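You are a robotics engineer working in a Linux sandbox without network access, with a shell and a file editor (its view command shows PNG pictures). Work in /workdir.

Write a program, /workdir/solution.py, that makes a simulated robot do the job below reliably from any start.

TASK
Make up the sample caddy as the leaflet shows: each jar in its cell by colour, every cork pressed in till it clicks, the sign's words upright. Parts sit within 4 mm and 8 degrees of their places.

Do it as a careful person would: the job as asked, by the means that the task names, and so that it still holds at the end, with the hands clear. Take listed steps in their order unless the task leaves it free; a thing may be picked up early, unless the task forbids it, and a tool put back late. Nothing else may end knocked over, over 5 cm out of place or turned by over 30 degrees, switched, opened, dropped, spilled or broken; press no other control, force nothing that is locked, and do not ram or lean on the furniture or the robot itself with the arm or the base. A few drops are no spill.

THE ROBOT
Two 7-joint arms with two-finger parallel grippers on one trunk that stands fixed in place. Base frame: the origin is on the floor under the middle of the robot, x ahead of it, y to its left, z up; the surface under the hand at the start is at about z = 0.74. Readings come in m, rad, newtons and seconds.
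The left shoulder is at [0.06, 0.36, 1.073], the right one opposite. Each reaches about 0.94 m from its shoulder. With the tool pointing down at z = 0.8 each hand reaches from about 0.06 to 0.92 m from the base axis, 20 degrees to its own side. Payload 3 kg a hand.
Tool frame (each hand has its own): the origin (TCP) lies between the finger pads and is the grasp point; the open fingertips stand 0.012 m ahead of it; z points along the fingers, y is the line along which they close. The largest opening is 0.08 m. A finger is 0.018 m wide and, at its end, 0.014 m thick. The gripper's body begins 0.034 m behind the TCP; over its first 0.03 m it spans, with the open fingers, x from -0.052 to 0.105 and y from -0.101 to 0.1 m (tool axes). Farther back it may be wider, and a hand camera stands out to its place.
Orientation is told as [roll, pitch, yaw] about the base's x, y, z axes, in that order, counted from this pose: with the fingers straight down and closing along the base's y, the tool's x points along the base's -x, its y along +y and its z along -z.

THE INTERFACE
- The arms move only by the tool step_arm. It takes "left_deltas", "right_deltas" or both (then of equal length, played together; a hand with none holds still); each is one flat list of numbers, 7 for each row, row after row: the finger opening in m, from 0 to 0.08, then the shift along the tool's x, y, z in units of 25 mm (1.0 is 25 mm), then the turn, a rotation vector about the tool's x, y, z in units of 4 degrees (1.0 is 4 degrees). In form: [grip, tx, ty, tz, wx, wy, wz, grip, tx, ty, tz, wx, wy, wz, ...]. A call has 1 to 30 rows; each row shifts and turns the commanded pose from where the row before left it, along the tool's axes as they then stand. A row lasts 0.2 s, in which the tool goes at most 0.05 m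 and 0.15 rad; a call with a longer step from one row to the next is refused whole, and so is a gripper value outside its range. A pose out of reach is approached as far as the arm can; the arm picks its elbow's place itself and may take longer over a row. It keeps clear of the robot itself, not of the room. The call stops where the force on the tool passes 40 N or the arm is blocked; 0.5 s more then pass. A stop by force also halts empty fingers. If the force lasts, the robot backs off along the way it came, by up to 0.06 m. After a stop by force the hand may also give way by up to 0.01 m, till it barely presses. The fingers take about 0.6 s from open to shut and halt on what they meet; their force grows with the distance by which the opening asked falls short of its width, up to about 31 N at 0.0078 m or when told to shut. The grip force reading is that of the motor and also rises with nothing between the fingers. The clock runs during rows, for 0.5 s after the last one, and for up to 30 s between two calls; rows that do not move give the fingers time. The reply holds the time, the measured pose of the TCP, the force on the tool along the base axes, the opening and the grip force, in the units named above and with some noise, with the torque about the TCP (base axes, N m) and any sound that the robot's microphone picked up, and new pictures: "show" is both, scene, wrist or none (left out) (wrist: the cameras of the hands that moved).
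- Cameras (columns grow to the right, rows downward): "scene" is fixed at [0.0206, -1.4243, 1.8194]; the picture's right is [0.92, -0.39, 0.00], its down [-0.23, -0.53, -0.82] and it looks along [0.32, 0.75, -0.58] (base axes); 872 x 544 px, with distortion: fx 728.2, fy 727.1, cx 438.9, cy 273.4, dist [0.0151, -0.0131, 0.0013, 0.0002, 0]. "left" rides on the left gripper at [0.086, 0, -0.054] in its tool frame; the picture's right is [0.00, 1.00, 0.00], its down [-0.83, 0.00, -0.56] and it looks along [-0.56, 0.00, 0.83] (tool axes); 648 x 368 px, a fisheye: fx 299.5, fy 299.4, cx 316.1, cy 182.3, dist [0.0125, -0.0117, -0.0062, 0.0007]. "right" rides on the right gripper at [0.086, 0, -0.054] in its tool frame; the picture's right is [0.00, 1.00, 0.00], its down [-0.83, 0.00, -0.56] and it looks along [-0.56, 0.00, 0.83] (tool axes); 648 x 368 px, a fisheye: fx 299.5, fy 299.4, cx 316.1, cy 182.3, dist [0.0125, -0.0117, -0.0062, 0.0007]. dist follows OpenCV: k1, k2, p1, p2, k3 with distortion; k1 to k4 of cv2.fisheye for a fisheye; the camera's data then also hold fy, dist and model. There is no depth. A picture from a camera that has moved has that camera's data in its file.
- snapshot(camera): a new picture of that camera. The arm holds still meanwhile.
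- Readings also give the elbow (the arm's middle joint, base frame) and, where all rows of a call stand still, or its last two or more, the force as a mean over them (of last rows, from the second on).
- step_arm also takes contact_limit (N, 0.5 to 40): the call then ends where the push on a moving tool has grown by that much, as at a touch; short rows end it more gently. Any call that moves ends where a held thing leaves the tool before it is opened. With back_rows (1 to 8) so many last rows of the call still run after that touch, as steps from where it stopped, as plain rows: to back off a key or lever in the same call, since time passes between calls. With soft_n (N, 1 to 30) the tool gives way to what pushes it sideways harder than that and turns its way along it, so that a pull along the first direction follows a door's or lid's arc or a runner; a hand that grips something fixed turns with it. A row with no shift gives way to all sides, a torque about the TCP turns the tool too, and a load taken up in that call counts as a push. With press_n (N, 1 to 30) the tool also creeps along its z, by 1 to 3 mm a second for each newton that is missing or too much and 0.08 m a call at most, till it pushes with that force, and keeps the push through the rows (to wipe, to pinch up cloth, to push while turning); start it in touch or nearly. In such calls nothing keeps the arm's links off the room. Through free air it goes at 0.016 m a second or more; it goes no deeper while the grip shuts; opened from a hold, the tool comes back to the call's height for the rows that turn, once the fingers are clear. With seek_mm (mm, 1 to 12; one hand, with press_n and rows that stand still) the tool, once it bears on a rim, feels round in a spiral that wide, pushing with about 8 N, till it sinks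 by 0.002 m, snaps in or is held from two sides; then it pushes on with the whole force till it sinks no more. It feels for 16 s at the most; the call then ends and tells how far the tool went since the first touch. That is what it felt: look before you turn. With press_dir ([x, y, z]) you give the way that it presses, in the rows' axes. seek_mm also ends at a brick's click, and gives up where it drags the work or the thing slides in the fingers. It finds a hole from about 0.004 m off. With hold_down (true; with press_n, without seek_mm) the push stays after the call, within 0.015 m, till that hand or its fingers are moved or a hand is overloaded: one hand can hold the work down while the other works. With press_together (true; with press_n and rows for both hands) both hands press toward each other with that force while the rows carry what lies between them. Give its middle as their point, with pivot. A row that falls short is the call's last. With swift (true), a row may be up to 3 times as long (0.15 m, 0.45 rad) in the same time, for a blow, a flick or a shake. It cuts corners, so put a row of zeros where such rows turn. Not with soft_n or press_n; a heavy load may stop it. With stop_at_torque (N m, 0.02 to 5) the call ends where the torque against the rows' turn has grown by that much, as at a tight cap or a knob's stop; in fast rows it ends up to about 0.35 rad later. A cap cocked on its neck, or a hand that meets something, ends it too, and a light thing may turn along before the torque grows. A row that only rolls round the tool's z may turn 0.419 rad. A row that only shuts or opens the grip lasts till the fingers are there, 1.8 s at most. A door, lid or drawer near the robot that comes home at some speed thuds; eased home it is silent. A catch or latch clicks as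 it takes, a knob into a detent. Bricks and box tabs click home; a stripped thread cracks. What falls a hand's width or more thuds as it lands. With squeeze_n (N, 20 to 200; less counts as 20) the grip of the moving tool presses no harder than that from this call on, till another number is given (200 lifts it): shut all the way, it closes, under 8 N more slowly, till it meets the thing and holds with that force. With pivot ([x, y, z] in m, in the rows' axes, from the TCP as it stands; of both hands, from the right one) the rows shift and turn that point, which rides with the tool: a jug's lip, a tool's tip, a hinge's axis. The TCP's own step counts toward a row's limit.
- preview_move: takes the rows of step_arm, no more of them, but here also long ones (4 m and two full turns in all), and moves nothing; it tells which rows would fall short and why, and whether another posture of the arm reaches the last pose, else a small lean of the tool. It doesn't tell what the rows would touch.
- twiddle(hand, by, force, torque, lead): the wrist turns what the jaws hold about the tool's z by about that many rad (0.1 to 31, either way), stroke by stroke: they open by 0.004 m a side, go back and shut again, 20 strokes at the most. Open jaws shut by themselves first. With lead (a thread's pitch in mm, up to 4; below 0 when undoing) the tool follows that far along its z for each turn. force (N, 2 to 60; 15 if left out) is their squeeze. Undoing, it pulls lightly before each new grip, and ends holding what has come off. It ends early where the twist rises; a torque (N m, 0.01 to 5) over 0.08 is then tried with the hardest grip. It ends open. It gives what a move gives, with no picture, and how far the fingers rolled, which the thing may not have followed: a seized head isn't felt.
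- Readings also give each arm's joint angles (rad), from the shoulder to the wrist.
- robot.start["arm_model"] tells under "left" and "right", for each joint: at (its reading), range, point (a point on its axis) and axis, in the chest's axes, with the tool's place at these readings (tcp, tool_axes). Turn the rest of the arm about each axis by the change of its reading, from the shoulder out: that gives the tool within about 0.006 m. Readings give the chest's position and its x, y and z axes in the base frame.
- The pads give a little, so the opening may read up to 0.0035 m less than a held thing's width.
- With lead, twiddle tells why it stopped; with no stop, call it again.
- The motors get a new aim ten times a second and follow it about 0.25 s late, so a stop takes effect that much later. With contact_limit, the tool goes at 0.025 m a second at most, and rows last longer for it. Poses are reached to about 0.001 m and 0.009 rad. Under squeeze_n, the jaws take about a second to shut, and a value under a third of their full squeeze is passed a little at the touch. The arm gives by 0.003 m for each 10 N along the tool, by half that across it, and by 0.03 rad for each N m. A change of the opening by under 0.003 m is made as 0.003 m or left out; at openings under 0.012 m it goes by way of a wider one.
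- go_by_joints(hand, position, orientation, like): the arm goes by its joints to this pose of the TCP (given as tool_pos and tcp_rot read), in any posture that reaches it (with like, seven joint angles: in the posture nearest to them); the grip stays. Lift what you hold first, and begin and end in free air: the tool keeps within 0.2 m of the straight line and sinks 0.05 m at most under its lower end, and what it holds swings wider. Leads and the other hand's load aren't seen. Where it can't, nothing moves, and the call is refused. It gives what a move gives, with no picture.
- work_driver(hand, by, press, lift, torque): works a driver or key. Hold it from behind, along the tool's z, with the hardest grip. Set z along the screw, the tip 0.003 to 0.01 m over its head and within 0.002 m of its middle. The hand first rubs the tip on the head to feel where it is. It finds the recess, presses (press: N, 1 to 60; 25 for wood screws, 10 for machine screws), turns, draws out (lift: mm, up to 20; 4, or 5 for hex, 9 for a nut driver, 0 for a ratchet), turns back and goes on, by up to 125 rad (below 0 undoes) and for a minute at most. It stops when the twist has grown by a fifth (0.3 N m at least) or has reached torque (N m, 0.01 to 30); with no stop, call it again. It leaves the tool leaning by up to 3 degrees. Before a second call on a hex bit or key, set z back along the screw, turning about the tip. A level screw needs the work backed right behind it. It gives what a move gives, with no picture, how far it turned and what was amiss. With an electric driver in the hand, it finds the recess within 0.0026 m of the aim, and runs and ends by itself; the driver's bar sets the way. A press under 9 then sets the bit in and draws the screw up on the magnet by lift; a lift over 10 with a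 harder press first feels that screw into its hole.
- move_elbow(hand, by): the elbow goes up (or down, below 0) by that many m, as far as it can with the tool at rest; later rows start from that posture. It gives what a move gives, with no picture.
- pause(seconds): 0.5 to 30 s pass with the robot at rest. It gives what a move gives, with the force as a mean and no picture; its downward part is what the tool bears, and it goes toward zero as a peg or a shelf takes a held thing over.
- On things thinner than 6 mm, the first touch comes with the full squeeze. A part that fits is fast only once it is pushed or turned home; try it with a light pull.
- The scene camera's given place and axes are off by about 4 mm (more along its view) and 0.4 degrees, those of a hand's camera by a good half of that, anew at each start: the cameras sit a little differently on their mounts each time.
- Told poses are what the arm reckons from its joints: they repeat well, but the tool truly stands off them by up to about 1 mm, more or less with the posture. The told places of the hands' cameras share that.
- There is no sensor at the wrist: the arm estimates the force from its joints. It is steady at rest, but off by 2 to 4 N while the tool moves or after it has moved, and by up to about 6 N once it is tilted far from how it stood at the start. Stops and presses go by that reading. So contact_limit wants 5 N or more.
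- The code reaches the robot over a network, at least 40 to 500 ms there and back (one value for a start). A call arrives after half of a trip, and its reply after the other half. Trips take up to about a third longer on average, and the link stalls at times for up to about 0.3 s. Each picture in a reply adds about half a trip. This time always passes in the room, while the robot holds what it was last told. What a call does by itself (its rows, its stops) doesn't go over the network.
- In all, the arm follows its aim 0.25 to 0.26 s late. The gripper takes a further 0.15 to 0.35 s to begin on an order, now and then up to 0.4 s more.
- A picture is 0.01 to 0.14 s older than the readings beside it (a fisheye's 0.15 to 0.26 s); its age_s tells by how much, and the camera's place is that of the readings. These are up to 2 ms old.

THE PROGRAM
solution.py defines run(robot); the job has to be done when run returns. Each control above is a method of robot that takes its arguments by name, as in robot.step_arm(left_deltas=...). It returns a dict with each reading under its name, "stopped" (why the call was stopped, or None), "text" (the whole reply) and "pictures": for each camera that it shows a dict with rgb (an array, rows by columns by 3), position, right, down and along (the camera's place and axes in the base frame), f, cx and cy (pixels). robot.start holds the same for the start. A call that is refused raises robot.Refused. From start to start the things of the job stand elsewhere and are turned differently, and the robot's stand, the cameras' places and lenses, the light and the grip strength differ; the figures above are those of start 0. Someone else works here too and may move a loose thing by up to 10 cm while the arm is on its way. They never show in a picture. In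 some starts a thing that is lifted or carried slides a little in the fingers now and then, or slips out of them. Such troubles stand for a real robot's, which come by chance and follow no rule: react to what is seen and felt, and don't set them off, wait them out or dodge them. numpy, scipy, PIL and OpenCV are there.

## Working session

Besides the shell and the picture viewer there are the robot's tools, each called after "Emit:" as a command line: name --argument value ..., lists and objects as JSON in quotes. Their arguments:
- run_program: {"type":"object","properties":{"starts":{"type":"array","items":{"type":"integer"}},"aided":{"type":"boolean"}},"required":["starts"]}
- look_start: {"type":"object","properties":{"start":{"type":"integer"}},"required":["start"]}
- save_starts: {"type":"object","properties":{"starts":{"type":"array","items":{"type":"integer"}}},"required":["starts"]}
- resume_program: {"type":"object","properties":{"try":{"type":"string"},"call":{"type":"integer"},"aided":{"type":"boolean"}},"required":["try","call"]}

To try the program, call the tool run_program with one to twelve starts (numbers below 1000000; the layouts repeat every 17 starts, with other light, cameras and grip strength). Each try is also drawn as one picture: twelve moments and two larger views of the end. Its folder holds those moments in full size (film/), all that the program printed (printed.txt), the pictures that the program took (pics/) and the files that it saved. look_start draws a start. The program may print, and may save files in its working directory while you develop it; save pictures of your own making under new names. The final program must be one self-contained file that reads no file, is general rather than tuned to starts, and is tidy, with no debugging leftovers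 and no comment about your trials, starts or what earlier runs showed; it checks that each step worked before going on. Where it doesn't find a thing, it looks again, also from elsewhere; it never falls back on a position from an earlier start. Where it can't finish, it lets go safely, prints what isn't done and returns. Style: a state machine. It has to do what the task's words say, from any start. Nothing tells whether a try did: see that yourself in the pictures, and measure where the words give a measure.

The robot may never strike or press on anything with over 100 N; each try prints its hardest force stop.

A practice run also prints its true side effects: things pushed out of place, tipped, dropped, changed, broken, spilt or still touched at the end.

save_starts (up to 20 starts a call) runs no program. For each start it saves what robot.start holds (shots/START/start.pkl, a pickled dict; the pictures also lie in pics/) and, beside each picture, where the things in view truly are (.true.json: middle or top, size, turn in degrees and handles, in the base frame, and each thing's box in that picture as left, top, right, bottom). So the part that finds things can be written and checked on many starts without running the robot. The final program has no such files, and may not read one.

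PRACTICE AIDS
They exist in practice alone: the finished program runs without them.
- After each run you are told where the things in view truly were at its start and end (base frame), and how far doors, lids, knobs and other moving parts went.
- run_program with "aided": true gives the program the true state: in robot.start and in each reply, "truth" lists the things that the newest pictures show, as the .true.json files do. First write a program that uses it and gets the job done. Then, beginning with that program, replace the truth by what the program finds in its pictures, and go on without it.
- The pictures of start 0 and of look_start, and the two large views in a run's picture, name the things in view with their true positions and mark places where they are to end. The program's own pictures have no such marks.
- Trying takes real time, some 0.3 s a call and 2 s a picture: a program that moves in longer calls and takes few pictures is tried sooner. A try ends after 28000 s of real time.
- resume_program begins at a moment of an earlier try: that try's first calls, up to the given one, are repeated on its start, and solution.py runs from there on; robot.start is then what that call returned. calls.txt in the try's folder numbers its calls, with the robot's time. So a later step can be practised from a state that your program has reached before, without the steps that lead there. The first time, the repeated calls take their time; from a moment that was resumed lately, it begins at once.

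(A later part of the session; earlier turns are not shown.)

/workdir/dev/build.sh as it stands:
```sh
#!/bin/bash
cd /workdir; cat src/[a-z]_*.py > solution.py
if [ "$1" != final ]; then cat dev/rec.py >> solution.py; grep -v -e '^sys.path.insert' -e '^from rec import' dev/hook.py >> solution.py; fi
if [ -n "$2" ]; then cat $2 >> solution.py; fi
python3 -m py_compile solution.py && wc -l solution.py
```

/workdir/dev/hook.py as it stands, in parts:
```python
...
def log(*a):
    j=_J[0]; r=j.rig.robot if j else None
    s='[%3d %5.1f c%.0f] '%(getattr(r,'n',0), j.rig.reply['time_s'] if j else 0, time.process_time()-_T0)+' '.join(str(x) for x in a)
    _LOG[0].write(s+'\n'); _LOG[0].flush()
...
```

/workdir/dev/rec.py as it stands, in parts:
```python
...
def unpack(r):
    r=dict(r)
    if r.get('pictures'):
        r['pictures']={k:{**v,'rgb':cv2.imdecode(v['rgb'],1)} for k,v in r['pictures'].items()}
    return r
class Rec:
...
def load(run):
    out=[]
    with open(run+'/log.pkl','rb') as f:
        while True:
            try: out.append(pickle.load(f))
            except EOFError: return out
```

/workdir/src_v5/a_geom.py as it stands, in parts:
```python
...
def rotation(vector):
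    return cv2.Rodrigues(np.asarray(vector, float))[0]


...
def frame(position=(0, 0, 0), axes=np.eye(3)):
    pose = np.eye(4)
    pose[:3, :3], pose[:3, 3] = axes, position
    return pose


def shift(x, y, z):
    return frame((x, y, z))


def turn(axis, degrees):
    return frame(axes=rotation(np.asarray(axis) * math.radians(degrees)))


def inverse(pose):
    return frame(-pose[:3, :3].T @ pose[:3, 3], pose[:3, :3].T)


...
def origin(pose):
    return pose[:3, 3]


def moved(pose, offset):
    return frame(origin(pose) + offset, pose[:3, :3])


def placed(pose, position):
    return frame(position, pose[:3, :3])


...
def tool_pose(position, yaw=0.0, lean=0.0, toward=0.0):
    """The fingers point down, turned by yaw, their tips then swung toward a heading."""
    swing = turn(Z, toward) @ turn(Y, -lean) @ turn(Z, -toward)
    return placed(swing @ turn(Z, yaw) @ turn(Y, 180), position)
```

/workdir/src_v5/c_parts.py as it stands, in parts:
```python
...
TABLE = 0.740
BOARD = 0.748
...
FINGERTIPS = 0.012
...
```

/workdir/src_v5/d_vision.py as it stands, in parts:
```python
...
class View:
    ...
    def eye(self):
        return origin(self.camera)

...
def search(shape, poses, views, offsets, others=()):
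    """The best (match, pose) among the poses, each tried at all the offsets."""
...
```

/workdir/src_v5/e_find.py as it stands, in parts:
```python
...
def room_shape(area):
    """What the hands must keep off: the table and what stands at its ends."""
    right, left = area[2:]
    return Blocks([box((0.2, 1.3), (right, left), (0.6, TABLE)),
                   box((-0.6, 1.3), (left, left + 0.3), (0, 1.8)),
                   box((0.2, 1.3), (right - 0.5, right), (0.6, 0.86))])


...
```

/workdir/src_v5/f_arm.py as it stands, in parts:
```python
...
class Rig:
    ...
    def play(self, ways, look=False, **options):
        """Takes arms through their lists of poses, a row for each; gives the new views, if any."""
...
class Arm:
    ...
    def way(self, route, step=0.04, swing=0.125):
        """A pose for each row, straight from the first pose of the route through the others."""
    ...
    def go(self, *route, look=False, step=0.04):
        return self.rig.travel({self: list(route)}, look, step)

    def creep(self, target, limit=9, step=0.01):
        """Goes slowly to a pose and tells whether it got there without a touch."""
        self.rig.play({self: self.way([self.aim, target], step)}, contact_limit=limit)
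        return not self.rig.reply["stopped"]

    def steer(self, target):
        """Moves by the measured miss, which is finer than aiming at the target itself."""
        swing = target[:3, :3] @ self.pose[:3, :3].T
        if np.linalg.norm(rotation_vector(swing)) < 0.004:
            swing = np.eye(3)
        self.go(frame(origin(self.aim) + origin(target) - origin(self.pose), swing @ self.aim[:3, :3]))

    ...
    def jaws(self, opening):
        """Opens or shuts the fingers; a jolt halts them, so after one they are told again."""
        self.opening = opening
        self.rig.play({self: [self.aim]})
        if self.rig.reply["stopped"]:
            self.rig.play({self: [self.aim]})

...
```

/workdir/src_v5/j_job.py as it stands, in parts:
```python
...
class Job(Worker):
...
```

View /workdir/v/b.png

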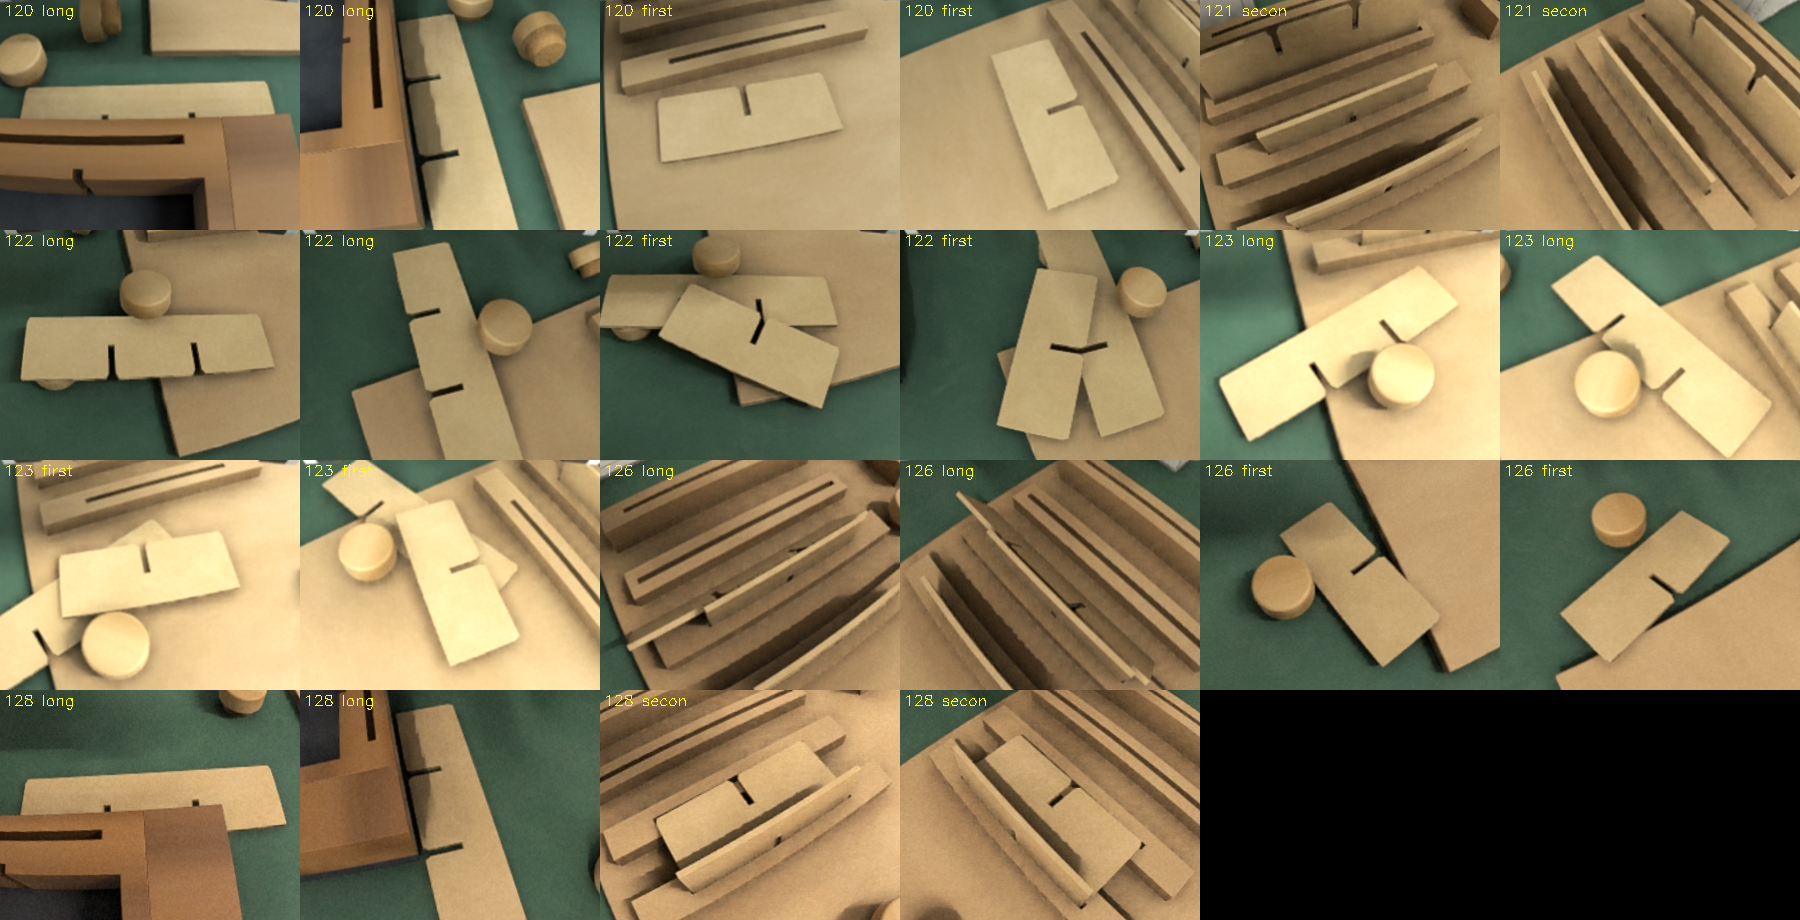

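View /workdir/v/a.png

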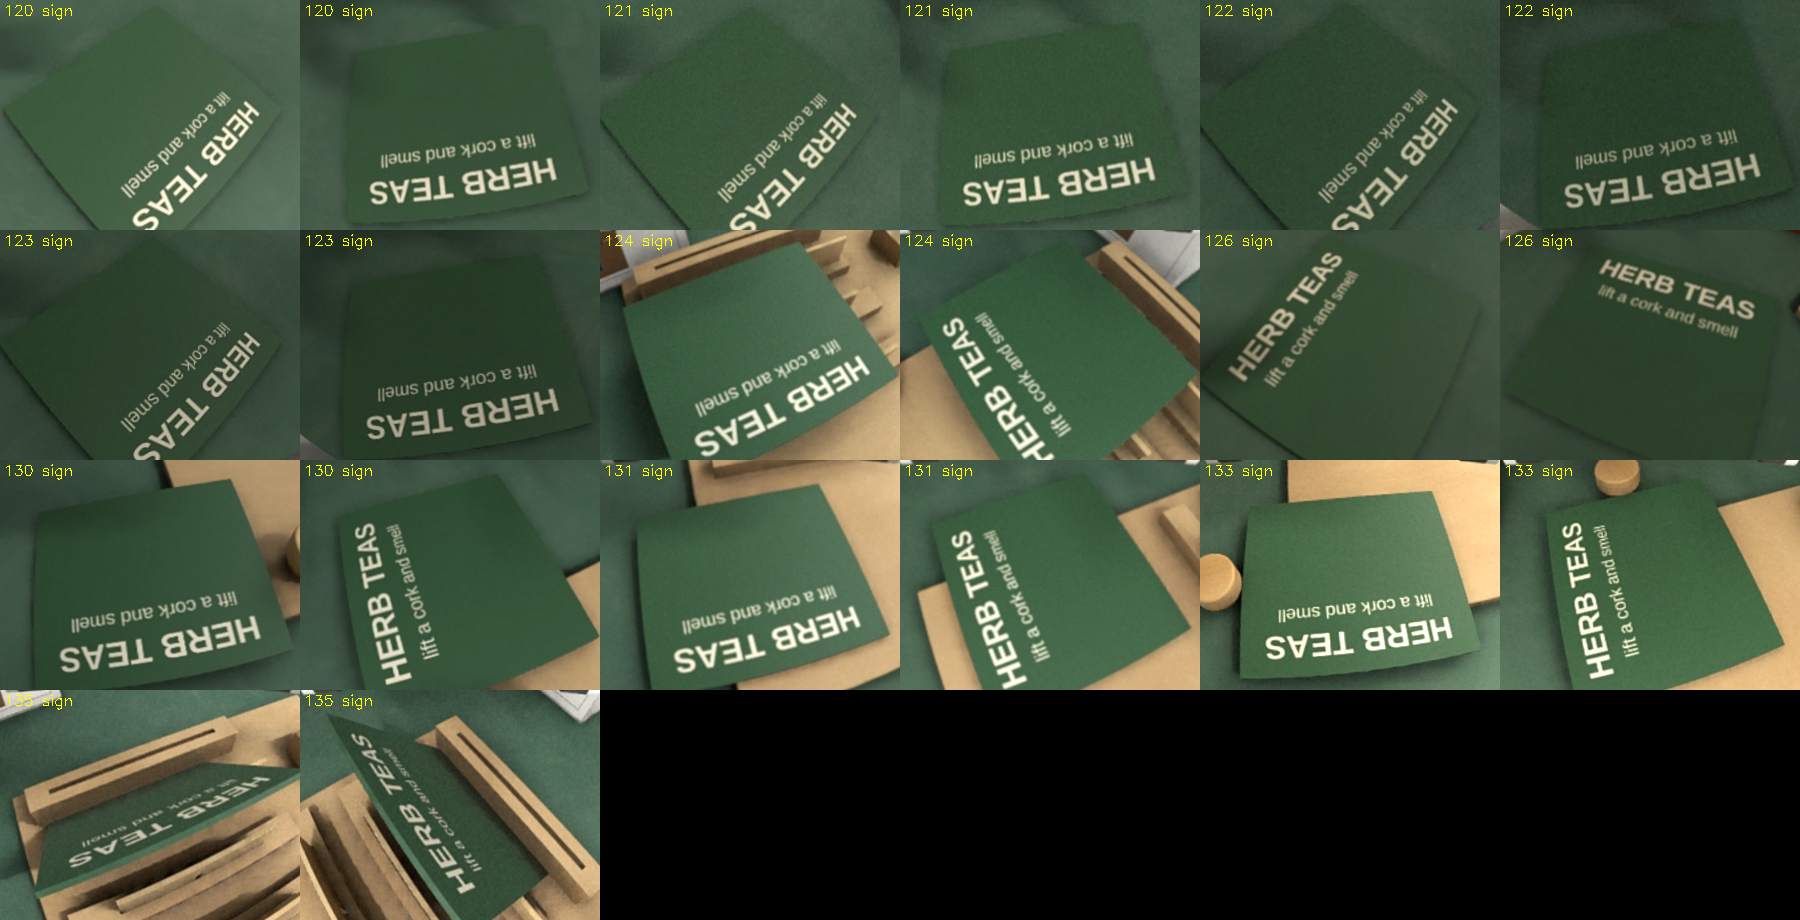

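```bash
cd /workdir; cat > dev/fresh.py <<'E'
# ---- dev: a Job for resume_program experiments, built from a recorded start, with the truth for a scene
import re
def _fresh(robot,run,upto=4):
    _LOG[0]=open('log.txt','w'); now=robot.start
    with open('/workdir/runs/'+run+'/log.pkl','rb') as f: first=unpack(pickle.load(f)[2])
    rec=Rec(robot); rec.start=first; j=Job(rec); _J[0]=j; j.rig.reply=now
    side=None
    for l in open('/workdir/runs/'+run+'/log.txt'):
        m=re.search(r'play (\w) ',l)
        if m: side={'l':j.left,'r':j.right}[m.group(1)]
        m=re.search(r'mount \[(.*?)\] \[(.*?)\]',l)
        if m: side.mount=frame(np.array(m.group(1).split(),float)/1000,rotation(np.radians(np.array(m.group(2).split(),float))))
    for arm in j.rig.arms: arm.aim=arm.pose
    j.scene.area=(.24,1,-.6,.7); j.scene.room=[(room_shape(j.scene.area),np.eye(4))]
    return j
def _tr(j,key,near=None):
    tr=[t for t in j.rig.reply.get('truth',[]) if key in t['name']]
    if not tr: return None
    t=min(tr,key=lambda t:0 if near is None else np.linalg.norm(np.subtract(t['centre'],near)))
    return t['centre'],t['tilt'],t['yaw'],t['foot_top_z']
E
cat > /tmp/x3.py <<'E'
def run(robot):
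    j=_fresh(robot,'019_start120'); arm=j.right; near=(.657,-.107,.749)
    def T(tag): log('  TRUE',tag,_tr(j,'short',near))
    h=.04; ground=BOARD
    # station frame: origin at the foot of the front rail, x along it, y pointing back to the lying top edge
    S=shift(.692,-.112,ground)@turn(Z,90)
    def tool(back,up,rho,opening):
        # the near finger's inner tip corner at (back, up); rho>0: fingers point toward the foot
        R=S@shift(0,back,up)@turn(X,-rho)@turn(Z,180)@turn(Y,180)
        side=np.sign(R[:3,1]@S[:3,1])
        return R@shift(0,-side*opening/2,-FINGERTIPS)
    o=.024; arm.opening=o; rho=6.5
    arm.go(moved(arm.aim,.05*Z),tool(.068,.12,rho,o),tool(.068,.02,rho,o),look=True); T('start')
    arm.creep(tool(.068,-.003,rho,o),5,.004); zt=origin(arm.pose)[2]-origin(tool(.068,0,rho,o))[2]; log('touch at inner corner height %.1f'%(zt*1000))
    up=zt+.0008
    arm.go(tool(.068,up+.002,rho,o)); arm.steer(tool(.068,up,rho,o)); off=inverse(tool(.068,up,rho,o))@arm.aim
    for back in (.055,.045,.040,.0375):
        arm.go(tool(back,up,rho,o)@off,step=.003); T(back)
    r=.0375
    for th in (10,20,35,50,65,80,90,97):
        a=math.radians(th); rr=np.interp(th,(0,35,80),(rho,rho,-15))
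        arm.go(tool(r*math.cos(a)+.0015*math.sin(a),up+r*math.sin(a),rr,o)@off,step=.003,look=th in (35,80)); T(th)
    arm.go(moved(arm.aim,.004*Z),step=.002,look=True); T('released')
E
cat dev/fresh.py /tmp/x3.py > /tmp/x.py; bash dev/build.sh dev /tmp/x.py; tail -3 runs/019_start120/calls.txt
```

```text
2277 solution.py
81 255.5 s step_arm
82 258.9 s step_arm
83 261.8 s step_arm
```

Emit:
resume_program --try "019_start120" --call 83 --aided true

```text
start 120: the program ran to its end; ended at 292 s after 17 calls; force stops 0; side effects: none; picture: runs/020_start120/film.png
truly, at the start (base frame, m): sample caddy middle [0.742, 0.167, 0.762], turned -177.0 degrees; long divider middle [0.791, -0.122, 0.768], turned -90.0 degrees; short divider middle [0.746, -0.122, 0.768], turned -90.0 degrees; short divider middle [0.701, -0.122, 0.768], turned -90.0 degrees; sample jar middle [0.642, 0.433, 0.778], turned -96.0 degrees; sample jar middle [0.762, 0.548, 0.778], turned 139.0 degrees; sample jar middle [0.563, 0.452, 0.778], turned 89.0 degrees; sample jar middle [0.787, 0.329, 0.778], turned -117.0 degrees; sample jar middle [0.696, 0.297, 0.778], turned 158.0 degrees; sample jar middle [0.808, 0.435, 0.778], turned -173.0 degrees; sample spoon middle [0.786, -0.272, 0.802], turned -90.0 degrees; header sign middle [0.836, -0.122, 0.805], turned -90.0 degrees; cork stopper middle [0.525, 0.185, 0.751], turned 129.0 degrees; cork stopper middle [0.795, 0.056, 0.751], turned 59.0 degrees; cork stopper middle [0.656, -0.35, 0.756], turned 171.0 degrees; cork stopper middle [0.654, 0.041, 0.751], turned 127.0 degrees
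truly, at the end (base frame, m): sample caddy middle [0.401, 0.017, 0.762], turned -90.0 degrees; long divider middle [0.489, -0.019, 0.741], turned -89.0 degrees; short divider middle [0.747, -0.122, 0.768], turned -90.0 degrees; short divider middle [0.672, -0.106, 0.749], turned -90.0 degrees; sample jar middle [0.642, 0.433, 0.778], turned -96.0 degrees; sample jar middle [0.762, 0.548, 0.778], turned 139.0 degrees; sample jar middle [0.563, 0.452, 0.778], turned 89.0 degrees; sample jar middle [0.787, 0.329, 0.778], turned -117.0 degrees; sample jar middle [0.696, 0.297, 0.778], turned 158.0 degrees; sample jar middle [0.808, 0.435, 0.778], turned -173.0 degrees; sample spoon middle [0.398, -0.128, 0.745], turned -79.0 degrees; header sign middle [0.39, 0.388, 0.741], turned -60.0 degrees; cork stopper middle [0.525, 0.185, 0.751], turned 129.0 degrees; cork stopper middle [0.795, 0.056, 0.751], turned 59.0 degrees; cork stopper middle [0.656, -0.35, 0.756], turned 171.0 degrees; cork stopper middle [0.654, 0.041, 0.751], turned 127.0 degrees
```

```bash
cd /workdir; cut -c1-200 runs/020*/log.txt
```

```text
[  1 268.6 c1]   play r 27 L  [635.3 -111.7 781.1] err [0.7 0.3 -0.2] [0.11 0.08 -0.07] w 23.8 F [1.0, 0.9, 0.9] j3 -0.2 
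[  1 268.6 c1]   TRUE start ([0.657, -0.107, 0.749], 90, -96.0, [0.748, 0.751])
[  2 270.8 c1]   play r 6  {'contact_limit': 5} [635.4 -111.2 763.1] err [0.8 0.8 0.0] [0.11 0.20 -0.13] w 23.8 F [1.4, 1.1, 1.3] j3 -0.2 
[  2 270.8 c1]     TEXT ['stopped in row 6 (right hand): TOUCH']
[  2 270.8 c1] touch at inner corner height 1.8
[  3 271.7 c1]   play r 1   [635.4 -111.2 765.5] err [0.8 0.8 -0.4] [0.17 0.08 -0.01] w 23.8 F [1.6, 0.7, 0.1] j3 -0.2 
[  4 272.6 c1]   play r 1   [633.9 -112.3 764.2] err [0.2 0.5 -0.1] [0.17 0.08 -0.13] w 23.8 F [2.5, 0.4, 1.0] j3 -0.2 
[  5 274.3 c1]   play r 5   [647.1 -112.0 763.9] err [0.4 0.8 -0.4] [0.17 0.20 -0.13] w 23.8 F [1.3, -0.7, 0.6] j3 -0.2 
[  5 274.3 c1]   TRUE 0.055 ([0.658, -0.107, 0.749], 90, -95.0, [0.748, 0.751])
[  6 275.8 c1]   play r 4   [657.4 -112.6 764.5] err [0.7 0.2 0.2] [0.11 0.20 -0.13] w 23.6 F [0.9, -1.3, 0.6] j3 -0.3 
[  6 275.8 c1]   TRUE 0.045 ([0.666, -0.107, 0.749], 90, -92.0, [0.748, 0.751])
[  7 276.9 c1]   play r 2   [662.3 -112.3 764.5] err [0.6 0.5 0.2] [0.11 0.20 -0.13] w 23.8 F [0.1, -0.3, 2.4] j3 -0.2 
[  7 276.9 c1]   TRUE 0.04 ([0.67, -0.106, 0.75], 90, -90.0, [0.748, 0.751])
[  8 277.9 c1]   play r 1   [664.2 -112.3 764.8] err [-0.0 0.5 0.5] [0.11 0.20 -0.13] w 23.5 F [-4.3, -1.6, 4.6] j3 -0.3 
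[  8 277.9 c1]   TRUE 0.0375 ([0.671, -0.106, 0.749], 90, -90.0, [0.748, 0.751])
[  9 279.2 c1]   play r 3   [665.4 -112.2 771.0] err [0.9 0.6 0.2] [0.17 0.08 -0.13] w 23.8 F [1.2, 0.4, -1.1] j3 -0.3 
[  9 279.2 c1]   TRUE 10 ([0.672, -0.106, 0.749], 90, -90.0, [0.748, 0.751])
[ 10 280.5 c1]   play r 3   [666.3 -112.8 776.3] err [0.3 0.0 -0.8] [0.11 0.08 -0.13] w 23.8 F [1.7, 0.0, -0.1] j3 -0.3 
[ 10 280.5 c1]   TRUE 20 ([0.672, -0.106, 0.749], 90, -90.0, [0.748, 0.751])
[ 11 282.6 c1]   play r 4 L  [670.7 -112.0 785.2] err [0.5 0.8 -0.6] [0.17 0.08 -0.13] w 23.8 F [2.6, 0.5, 0.2] j3 -0.3 
[ 11 282.6 c1]   TRUE 35 ([0.672, -0.106, 0.749], 90, -90.0, [0.748, 0.751])
[ 12 284.2 c1]   play r 4   [677.9 -112.5 791.3] err [-0.2 0.3 -0.4] [0.00 0.02 -0.01] w 23.8 F [1.7, 0.7, -1.9] j3 -0.2 
[ 12 284.2 c1]   TRUE 50 ([0.672, -0.106, 0.749], 90, -90.0, [0.748, 0.751])
[ 13 285.8 c1]   play r 4   [688.4 -112.0 795.2] err [0.8 0.8 -0.3] [0.11 0.07 -0.01] w 23.8 F [2.3, 0.5, -0.4] j3 -0.2 
[ 13 285.8 c1]   TRUE 65 ([0.672, -0.106, 0.749], 90, -90.0, [0.748, 0.751])
[ 14 287.9 c1]   play r 4 L  [698.0 -112.5 795.5] err [-0.1 0.3 -1.2] [0.23 0.13 -0.01] w 23.8 F [4.0, 2.3, -1.1] j3 -0.2 
[ 14 287.9 c1]   TRUE 80 ([0.672, -0.106, 0.749], 90, -90.0, [0.748, 0.751])
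[ 15 289.3 c1]   play r 3   [705.0 -112.3 796.2] err [0.4 0.5 -1.1] [0.23 0.13 -0.01] w 23.8 F [3.2, 0.5, -0.9] j3 -0.2 
[ 15 289.3 c1]   TRUE 90 ([0.672, -0.106, 0.749], 90, -90.0, [0.748, 0.751])
[ 16 290.4 c1]   play r 2   [709.9 -112.6 795.8] err [0.8 0.2 -1.2] [0.11 0.13 -0.01] w 23.8 F [2.6, -0.2, -0.1] j3 -0.2 
[ 16 290.4 c1]   TRUE 97 ([0.672, -0.106, 0.749], 90, -90.0, [0.748, 0.751])
[ 17 292.3 c1]   play r 3 L  [709.8 -112.8 800.0] err [0.7 0.0 -1.0] [0.23 0.13 -0.01] w 23.8 F [2.6, -0.2, -1.0] j3 -0.2 
[ 17 292.3 c1]   TRUE released ([0.672, -0.106, 0.749], 90, -90.0, [0.748, 0.751])
```

```bash
cd /workdir; cat > /tmp/x3.py <<'E'
def run(robot):
    j=_fresh(robot,'019_start120'); arm=j.right; near=(.657,-.107,.749)
    def T(tag): log('  TRUE',tag,_tr(j,'short',near))
    h=.04; ground=BOARD
    # pinch
    P=shift(.657,-.107,BOARD)@turn(Z,-96)@shift(.03,0,0)
    g=P@shift(0,0,FINGERTIPS)@turn(Z,180)@turn(Y,180)
    arm.opening=.046
    arm.go(moved(arm.aim,.05*Z),moved(g,.1*Z),moved(g,.012*Z),look=True); T('start')
    arm.creep(moved(g,-.003*Z),5,.004); log('touch %.1f'%((origin(arm.pose)-origin(g))[2]*1000))
    arm.go(placed(arm.aim,origin(arm.pose)+.0002*Z))
    arm.jaws(0); T('pinched'); low=arm.aim
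    arm.go(moved(low,.04*Z),look=True); T('lifted'); arm.go(low); arm.jaws(.046); T('down'); arm.go(moved(low,.03*Z))
    S=shift(.692,-.112,ground)@turn(Z,90)
    def tool(back,up,rho,opening):
        R=S@shift(0,back,up)@turn(X,-rho)@turn(Z,180)@turn(Y,180)
        side=np.sign(R[:3,1]@S[:3,1])
        return R@shift(0,-side*opening/2,-FINGERTIPS)
    o=.024; arm.opening=o; rho=6.5
    arm.go(tool(.068,.02,rho,o))
    arm.creep(tool(.068,-.003,rho,o),5,.004); zt=origin(arm.pose)[2]-origin(tool(.068,0,rho,o))[2]; log('touch at inner corner height %.1f'%(zt*1000))
    up=zt-.0006
    arm.go(tool(.068,up+.002,rho,o)); arm.steer(tool(.068,up,rho,o)); off=inverse(tool(.068,up,rho,o))@arm.aim
    for back in (.045,.0385):
        arm.go(tool(back,up,rho,o)@off,step=.003); T(back)
    r=.0375
    for th in (5,10,20,35,50,65,80,90,97):
        a=math.radians(th); rr=np.interp(th,(0,35,80),(rho,rho,-15))
        arm.go(tool(r*math.cos(a)+.0015*math.sin(a),up+r*math.sin(a),rr,o)@off,step=.003,look=th in (35,80)); T(th)
        if th==20 and _tr(j,'short',near)[1]>88: break
    arm.go(moved(arm.aim,.004*Z),step=.002,look=True); T('released')
    arm.go(moved(arm.aim,.1*Z))
    # drag the sign
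    arm=j.left
    def T(tag): log('  TRUE',tag,_tr(j,'sign'))
    g=tool_pose((.39,.388,TABLE+.003+FINGERTIPS),-60); arm.opening=.06
    arm.go(moved(g,.1*Z),moved(g,.012*Z),look=True); T('start')
    arm.creep(moved(g,-.003*Z),5,.004); log('touch %.1f'%((origin(arm.pose)-origin(g))[2]*1000))
    to=turn(Z,-30)@placed(arm.aim,(0,0,0)); to=placed(to,origin(arm.aim)+(.05,-.03,0))
    j.rig.play({arm:[arm.aim]*2+arm.way([arm.aim,to],.008,.05)},press_n=8); T('dragged')
    arm.go(moved(arm.aim,.08*Z),look=True); T('left')
E
cat dev/fresh.py /tmp/x3.py > /tmp/x.py; bash dev/build.sh dev /tmp/x.py
```

```text
2295 solution.py
```

Emit:
resume_program --try "019_start120" --call 83 --aided true

```text
start 120: the program ran to its end; ended at 307 s after 23 calls; force stops 0; side effects: none; picture: runs/021_start120/film.png
truly, at the start (base frame, m): sample caddy middle [0.742, 0.167, 0.762], turned -177.0 degrees; long divider middle [0.791, -0.122, 0.768], turned -90.0 degrees; short divider middle [0.746, -0.122, 0.768], turned -90.0 degrees; short divider middle [0.701, -0.122, 0.768], turned -90.0 degrees; sample jar middle [0.642, 0.433, 0.778], turned -96.0 degrees; sample jar middle [0.762, 0.548, 0.778], turned 139.0 degrees; sample jar middle [0.563, 0.452, 0.778], turned 89.0 degrees; sample jar middle [0.787, 0.329, 0.778], turned -117.0 degrees; sample jar middle [0.696, 0.297, 0.778], turned 158.0 degrees; sample jar middle [0.808, 0.435, 0.778], turned -173.0 degrees; sample spoon middle [0.786, -0.272, 0.802], turned -90.0 degrees; header sign middle [0.836, -0.122, 0.805], turned -90.0 degrees; cork stopper middle [0.525, 0.185, 0.751], turned 129.0 degrees; cork stopper middle [0.795, 0.056, 0.751], turned 59.0 degrees; cork stopper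 middle [0.656, -0.35, 0.756], turned 171.0 degrees; cork stopper middle [0.654, 0.041, 0.751], turned 127.0 degrees
truly, at the end (base frame, m): sample caddy middle [0.401, 0.017, 0.762], turned -90.0 degrees; long divider middle [0.489, -0.019, 0.741], turned -89.0 degrees; short divider middle [0.749, -0.122, 0.768], turned -90.0 degrees; short divider middle [0.674, -0.107, 0.749], turned -90.0 degrees; sample jar middle [0.642, 0.433, 0.778], turned -96.0 degrees; sample jar middle [0.762, 0.548, 0.778], turned 139.0 degrees; sample jar middle [0.563, 0.452, 0.778], turned 89.0 degrees; sample jar middle [0.787, 0.329, 0.778], turned -117.0 degrees; sample jar middle [0.696, 0.297, 0.778], turned 158.0 degrees; sample jar middle [0.808, 0.435, 0.778], turned -173.0 degrees; sample spoon middle [0.398, -0.128, 0.745], turned -79.0 degrees; header sign middle [0.44, 0.359, 0.741], turned -90.0 degrees; cork stopper middle [0.525, 0.185, 0.751], turned 129.0 degrees; cork stopper middle [0.795, 0.056, 0.751], turned 59.0 degrees; cork stopper middle [0.656, -0.35, 0.756], turned 171.0 degrees; cork stopper middle [0.654, 0.041, 0.751], turned 127.0 degrees
```

```bash
cd /workdir; cut -c1-200 runs/021*/log.txt
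```

```text
[  1 266.4 c0]   play r 16 L  [654.2 -136.1 772.3] err [0.3 0.7 0.3] [-0.00 0.00 0.11] w 46.0 F [2.8, 1.6, 2.4] j3 0.2 
[  1 266.4 c0]   TRUE start ([0.657, -0.107, 0.749], 90, -96.0, [0.748, 0.751])
[  2 267.8 c0]   play r 4  {'contact_limit': 5} [653.9 -136.7 772.3] err [0.0 0.1 0.3] [0.01 0.11 -0.00] w 46.1 F [3.0, 0.0, 0.9] j3 0.2 
[  2 267.8 c0]     TEXT ['stopped in row 2 (right hand): TOUCH']
[  2 267.8 c0] touch 12.3
[  3 268.7 c0]   play r 1   [653.7 -136.4 772.3] err [-0.2 0.3 -0.2] [0.02 0.17 -0.12] w 46.0 F [2.5, -0.5, 1.0] j3 0.2 
[  4 270.1 c0]   play r 1   [653.5 -136.2 772.3] err [-0.4 0.5 -0.2] [0.02 0.17 -0.00] w 0.0 F [2.2, 0.3, 0.0] j3 0.2 
[  4 270.1 c0]   TRUE pinched ([0.657, -0.107, 0.749], 90, -96.0, [0.748, 0.751])
[  5 271.8 c0]   play r 2 L  [654.1 -136.3 812.4] err [0.2 0.4 -0.1] [0.02 0.17 -0.00] w 0.0 F [1.7, 0.3, -0.7] j3 0.2 
[  5 271.8 c0]   TRUE lifted ([0.657, -0.107, 0.749], 90, -96.0, [0.748, 0.751])
[  6 272.9 c0]   play r 2   [653.7 -136.2 772.7] err [-0.2 0.5 0.2] [0.02 0.17 -0.00] w 0.0 F [3.1, 1.0, -0.2] j3 0.2 
[  7 274.3 c0]   play r 1   [653.6 -136.3 772.6] err [-0.3 0.4 0.1] [0.02 0.17 -0.00] w 45.5 F [3.1, 1.0, -0.5] j3 0.2 
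[  7 274.3 c0]   TRUE down ([0.657, -0.107, 0.749], 90, -96.0, [0.748, 0.751])
[  8 275.2 c0]   play r 1   [653.6 -136.6 801.8] err [-0.3 0.1 -0.7] [0.02 0.17 -0.00] w 45.5 F [1.7, -0.1, -0.1] j3 0.2 
[  9 280.9 c0]   play r 25   [634.4 -112.0 781.6] err [-0.2 0.0 0.3] [0.00 0.43 -0.13] w 23.5 F [0.3, 1.3, -0.2] j3 -0.4 
[ 10 283.1 c0]   play r 6  {'contact_limit': 5} [635.0 -111.5 763.0] err [0.4 0.5 -0.1] [-0.00 0.43 0.10] w 23.5 F [3.5, 0.9, 0.5] j3 -0.4 
[ 10 283.1 c0]     TEXT ['stopped in row 6 (right hand): TOUCH']
[ 10 283.1 c0] touch at inner corner height 1.7
[ 11 284.0 c0]   play r 1   [635.1 -111.1 763.9] err [0.5 0.9 -0.5] [-0.00 0.43 0.10] w 23.5 F [2.7, 0.5, -0.2] j3 -0.4 
[ 12 284.9 c0]   play r 1   [634.8 -112.0 763.2] err [0.8 0.9 0.3] [-0.12 0.34 0.21] w 23.5 F [1.9, 0.6, 1.7] j3 -0.4 
[ 13 287.1 c0]   play r 8   [657.2 -112.1 763.0] err [0.2 0.8 0.1] [-0.12 0.34 0.21] w 23.5 F [1.6, 0.2, -1.1] j3 -0.4 
[ 13 287.1 c0]   TRUE 0.045 ([0.667, -0.107, 0.749], 90, -90.0, [0.748, 0.751])
[ 14 288.5 c0]   play r 3   [662.5 -112.2 763.1] err [-1.0 0.7 0.2] [-0.12 0.51 0.21] w 24.0 F [-2.4, -0.4, 0.8] j3 -0.4 
[ 14 288.5 c0]   TRUE 0.0385 ([0.672, -0.107, 0.749], 90, -90.0, [0.748, 0.751])
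[ 15 289.6 c0]   play r 2   [664.4 -112.2 765.8] err [-0.1 0.7 -0.4] [-0.17 0.51 0.21] w 23.9 F [-1.0, -0.5, -2.4] j3 -0.4 
[ 15 289.6 c0]   TRUE 5 ([0.674, -0.107, 0.75], 87, -90.0, [0.748, 0.753])
[ 16 290.7 c0]   play r 2   [665.5 -112.7 769.0] err [0.7 0.2 -0.4] [-0.06 0.34 0.21] w 23.5 F [2.0, 0.2, -2.3] j3 -0.4 
[ 16 290.7 c0]   TRUE 10 ([0.674, -0.107, 0.749], 90, -90.0, [0.748, 0.751])
[ 17 292.0 c0]   play r 3   [666.7 -112.4 775.8] err [0.4 0.5 0.1] [-0.06 0.34 0.21] w 23.5 F [0.8, -0.2, -2.1] j3 -0.4 
[ 17 292.0 c0]   TRUE 20 ([0.674, -0.107, 0.749], 90, -90.0, [0.748, 0.751])
[ 18 293.9 c0]   play r 3 L  [666.8 -112.4 779.2] err [0.5 0.5 -0.5] [-0.06 0.34 0.21] w 23.5 F [1.6, -0.5, -2.1] j3 -0.4 
[ 18 293.9 c0]   TRUE released ([0.674, -0.107, 0.749], 90, -90.0, [0.748, 0.751])
[ 19 295.4 c0]   play r 3   [666.8 -112.2 879.4] err [0.5 0.7 -0.3] [-0.06 0.34 0.21] w 23.5 F [2.8, -0.2, -0.4] j3 -0.5 
[ 20 299.7 c0]   play l 15 L  [390.0 388.4 767.3] err [0.0 0.4 0.3] [0.00 0.00 0.01] w 59.8 F [-0.5, 0.4, 0.7] j3 -0.0 
[ 20 299.7 c0]   TRUE start ([0.39, 0.388, 0.741], 90, -60.0, [0.74, 0.743])
[ 21 301.6 c0]   play l 4  {'contact_limit': 5} [390.2 387.6 755.4] err [0.2 -0.4 0.0] [0.00 0.00 0.01] w 59.8 F [3.1, 1.0, 1.0] j3 0.0 
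[ 21 301.6 c0]     TEXT ['stopped in row 4 (left hand): TOUCH']
[ 21 301.6 c0] touch 0.4
[ 22 304.9 c0]   play l 13  {'press_n': 8} [440.2 359.5 755.3] err [0.2 1.5 -0.1] [0.23 0.00 0.22] w 59.8 F [-0.7, 3.8, 6.0] j3 -0.1 
[ 22 304.9 c0]   TRUE dragged ([0.44, 0.36, 0.741], 90, -90.0, [0.74, 0.743])
[ 23 306.6 c0]   play l 2 L  [440.1 358.3 832.2] err [0.0 0.0 0.0] [0.23 0.00 0.10] w 59.8 F [2.0, -0.4, 0.4] j3 -0.2 
[ 23 306.6 c0]   TRUE left ([0.44, 0.359, 0.741], 90, -90.0, [0.74, 0.743])
```

```bash
cd /workdir; wc -l src/*.py; cat dev/build.sh
```

```text
   110 src/a_geom.py
   146 src/b_shapes.py
   104 src/c_parts.py
   244 src/d_vision.py
   163 src/e_find.py
   313 src/f_arm.py
   108 src/g_plan.py
   153 src/h_scene.py
   410 src/i_worker.py
   383 src/j_job.py
  2134 total
#!/bin/bash
cd /workdir; cat src/[a-z]_*.py > solution.py
if [ "$1" != final ]; then cat dev/rec.py >> solution.py; grep -v -e '^sys.path.insert' -e '^from rec import' dev/hook.py >> solution.py; fi
if [ -n "$2" ]; then cat $2 >> solution.py; fi
python3 -m py_compile solution.py && wc -l solution.py
```

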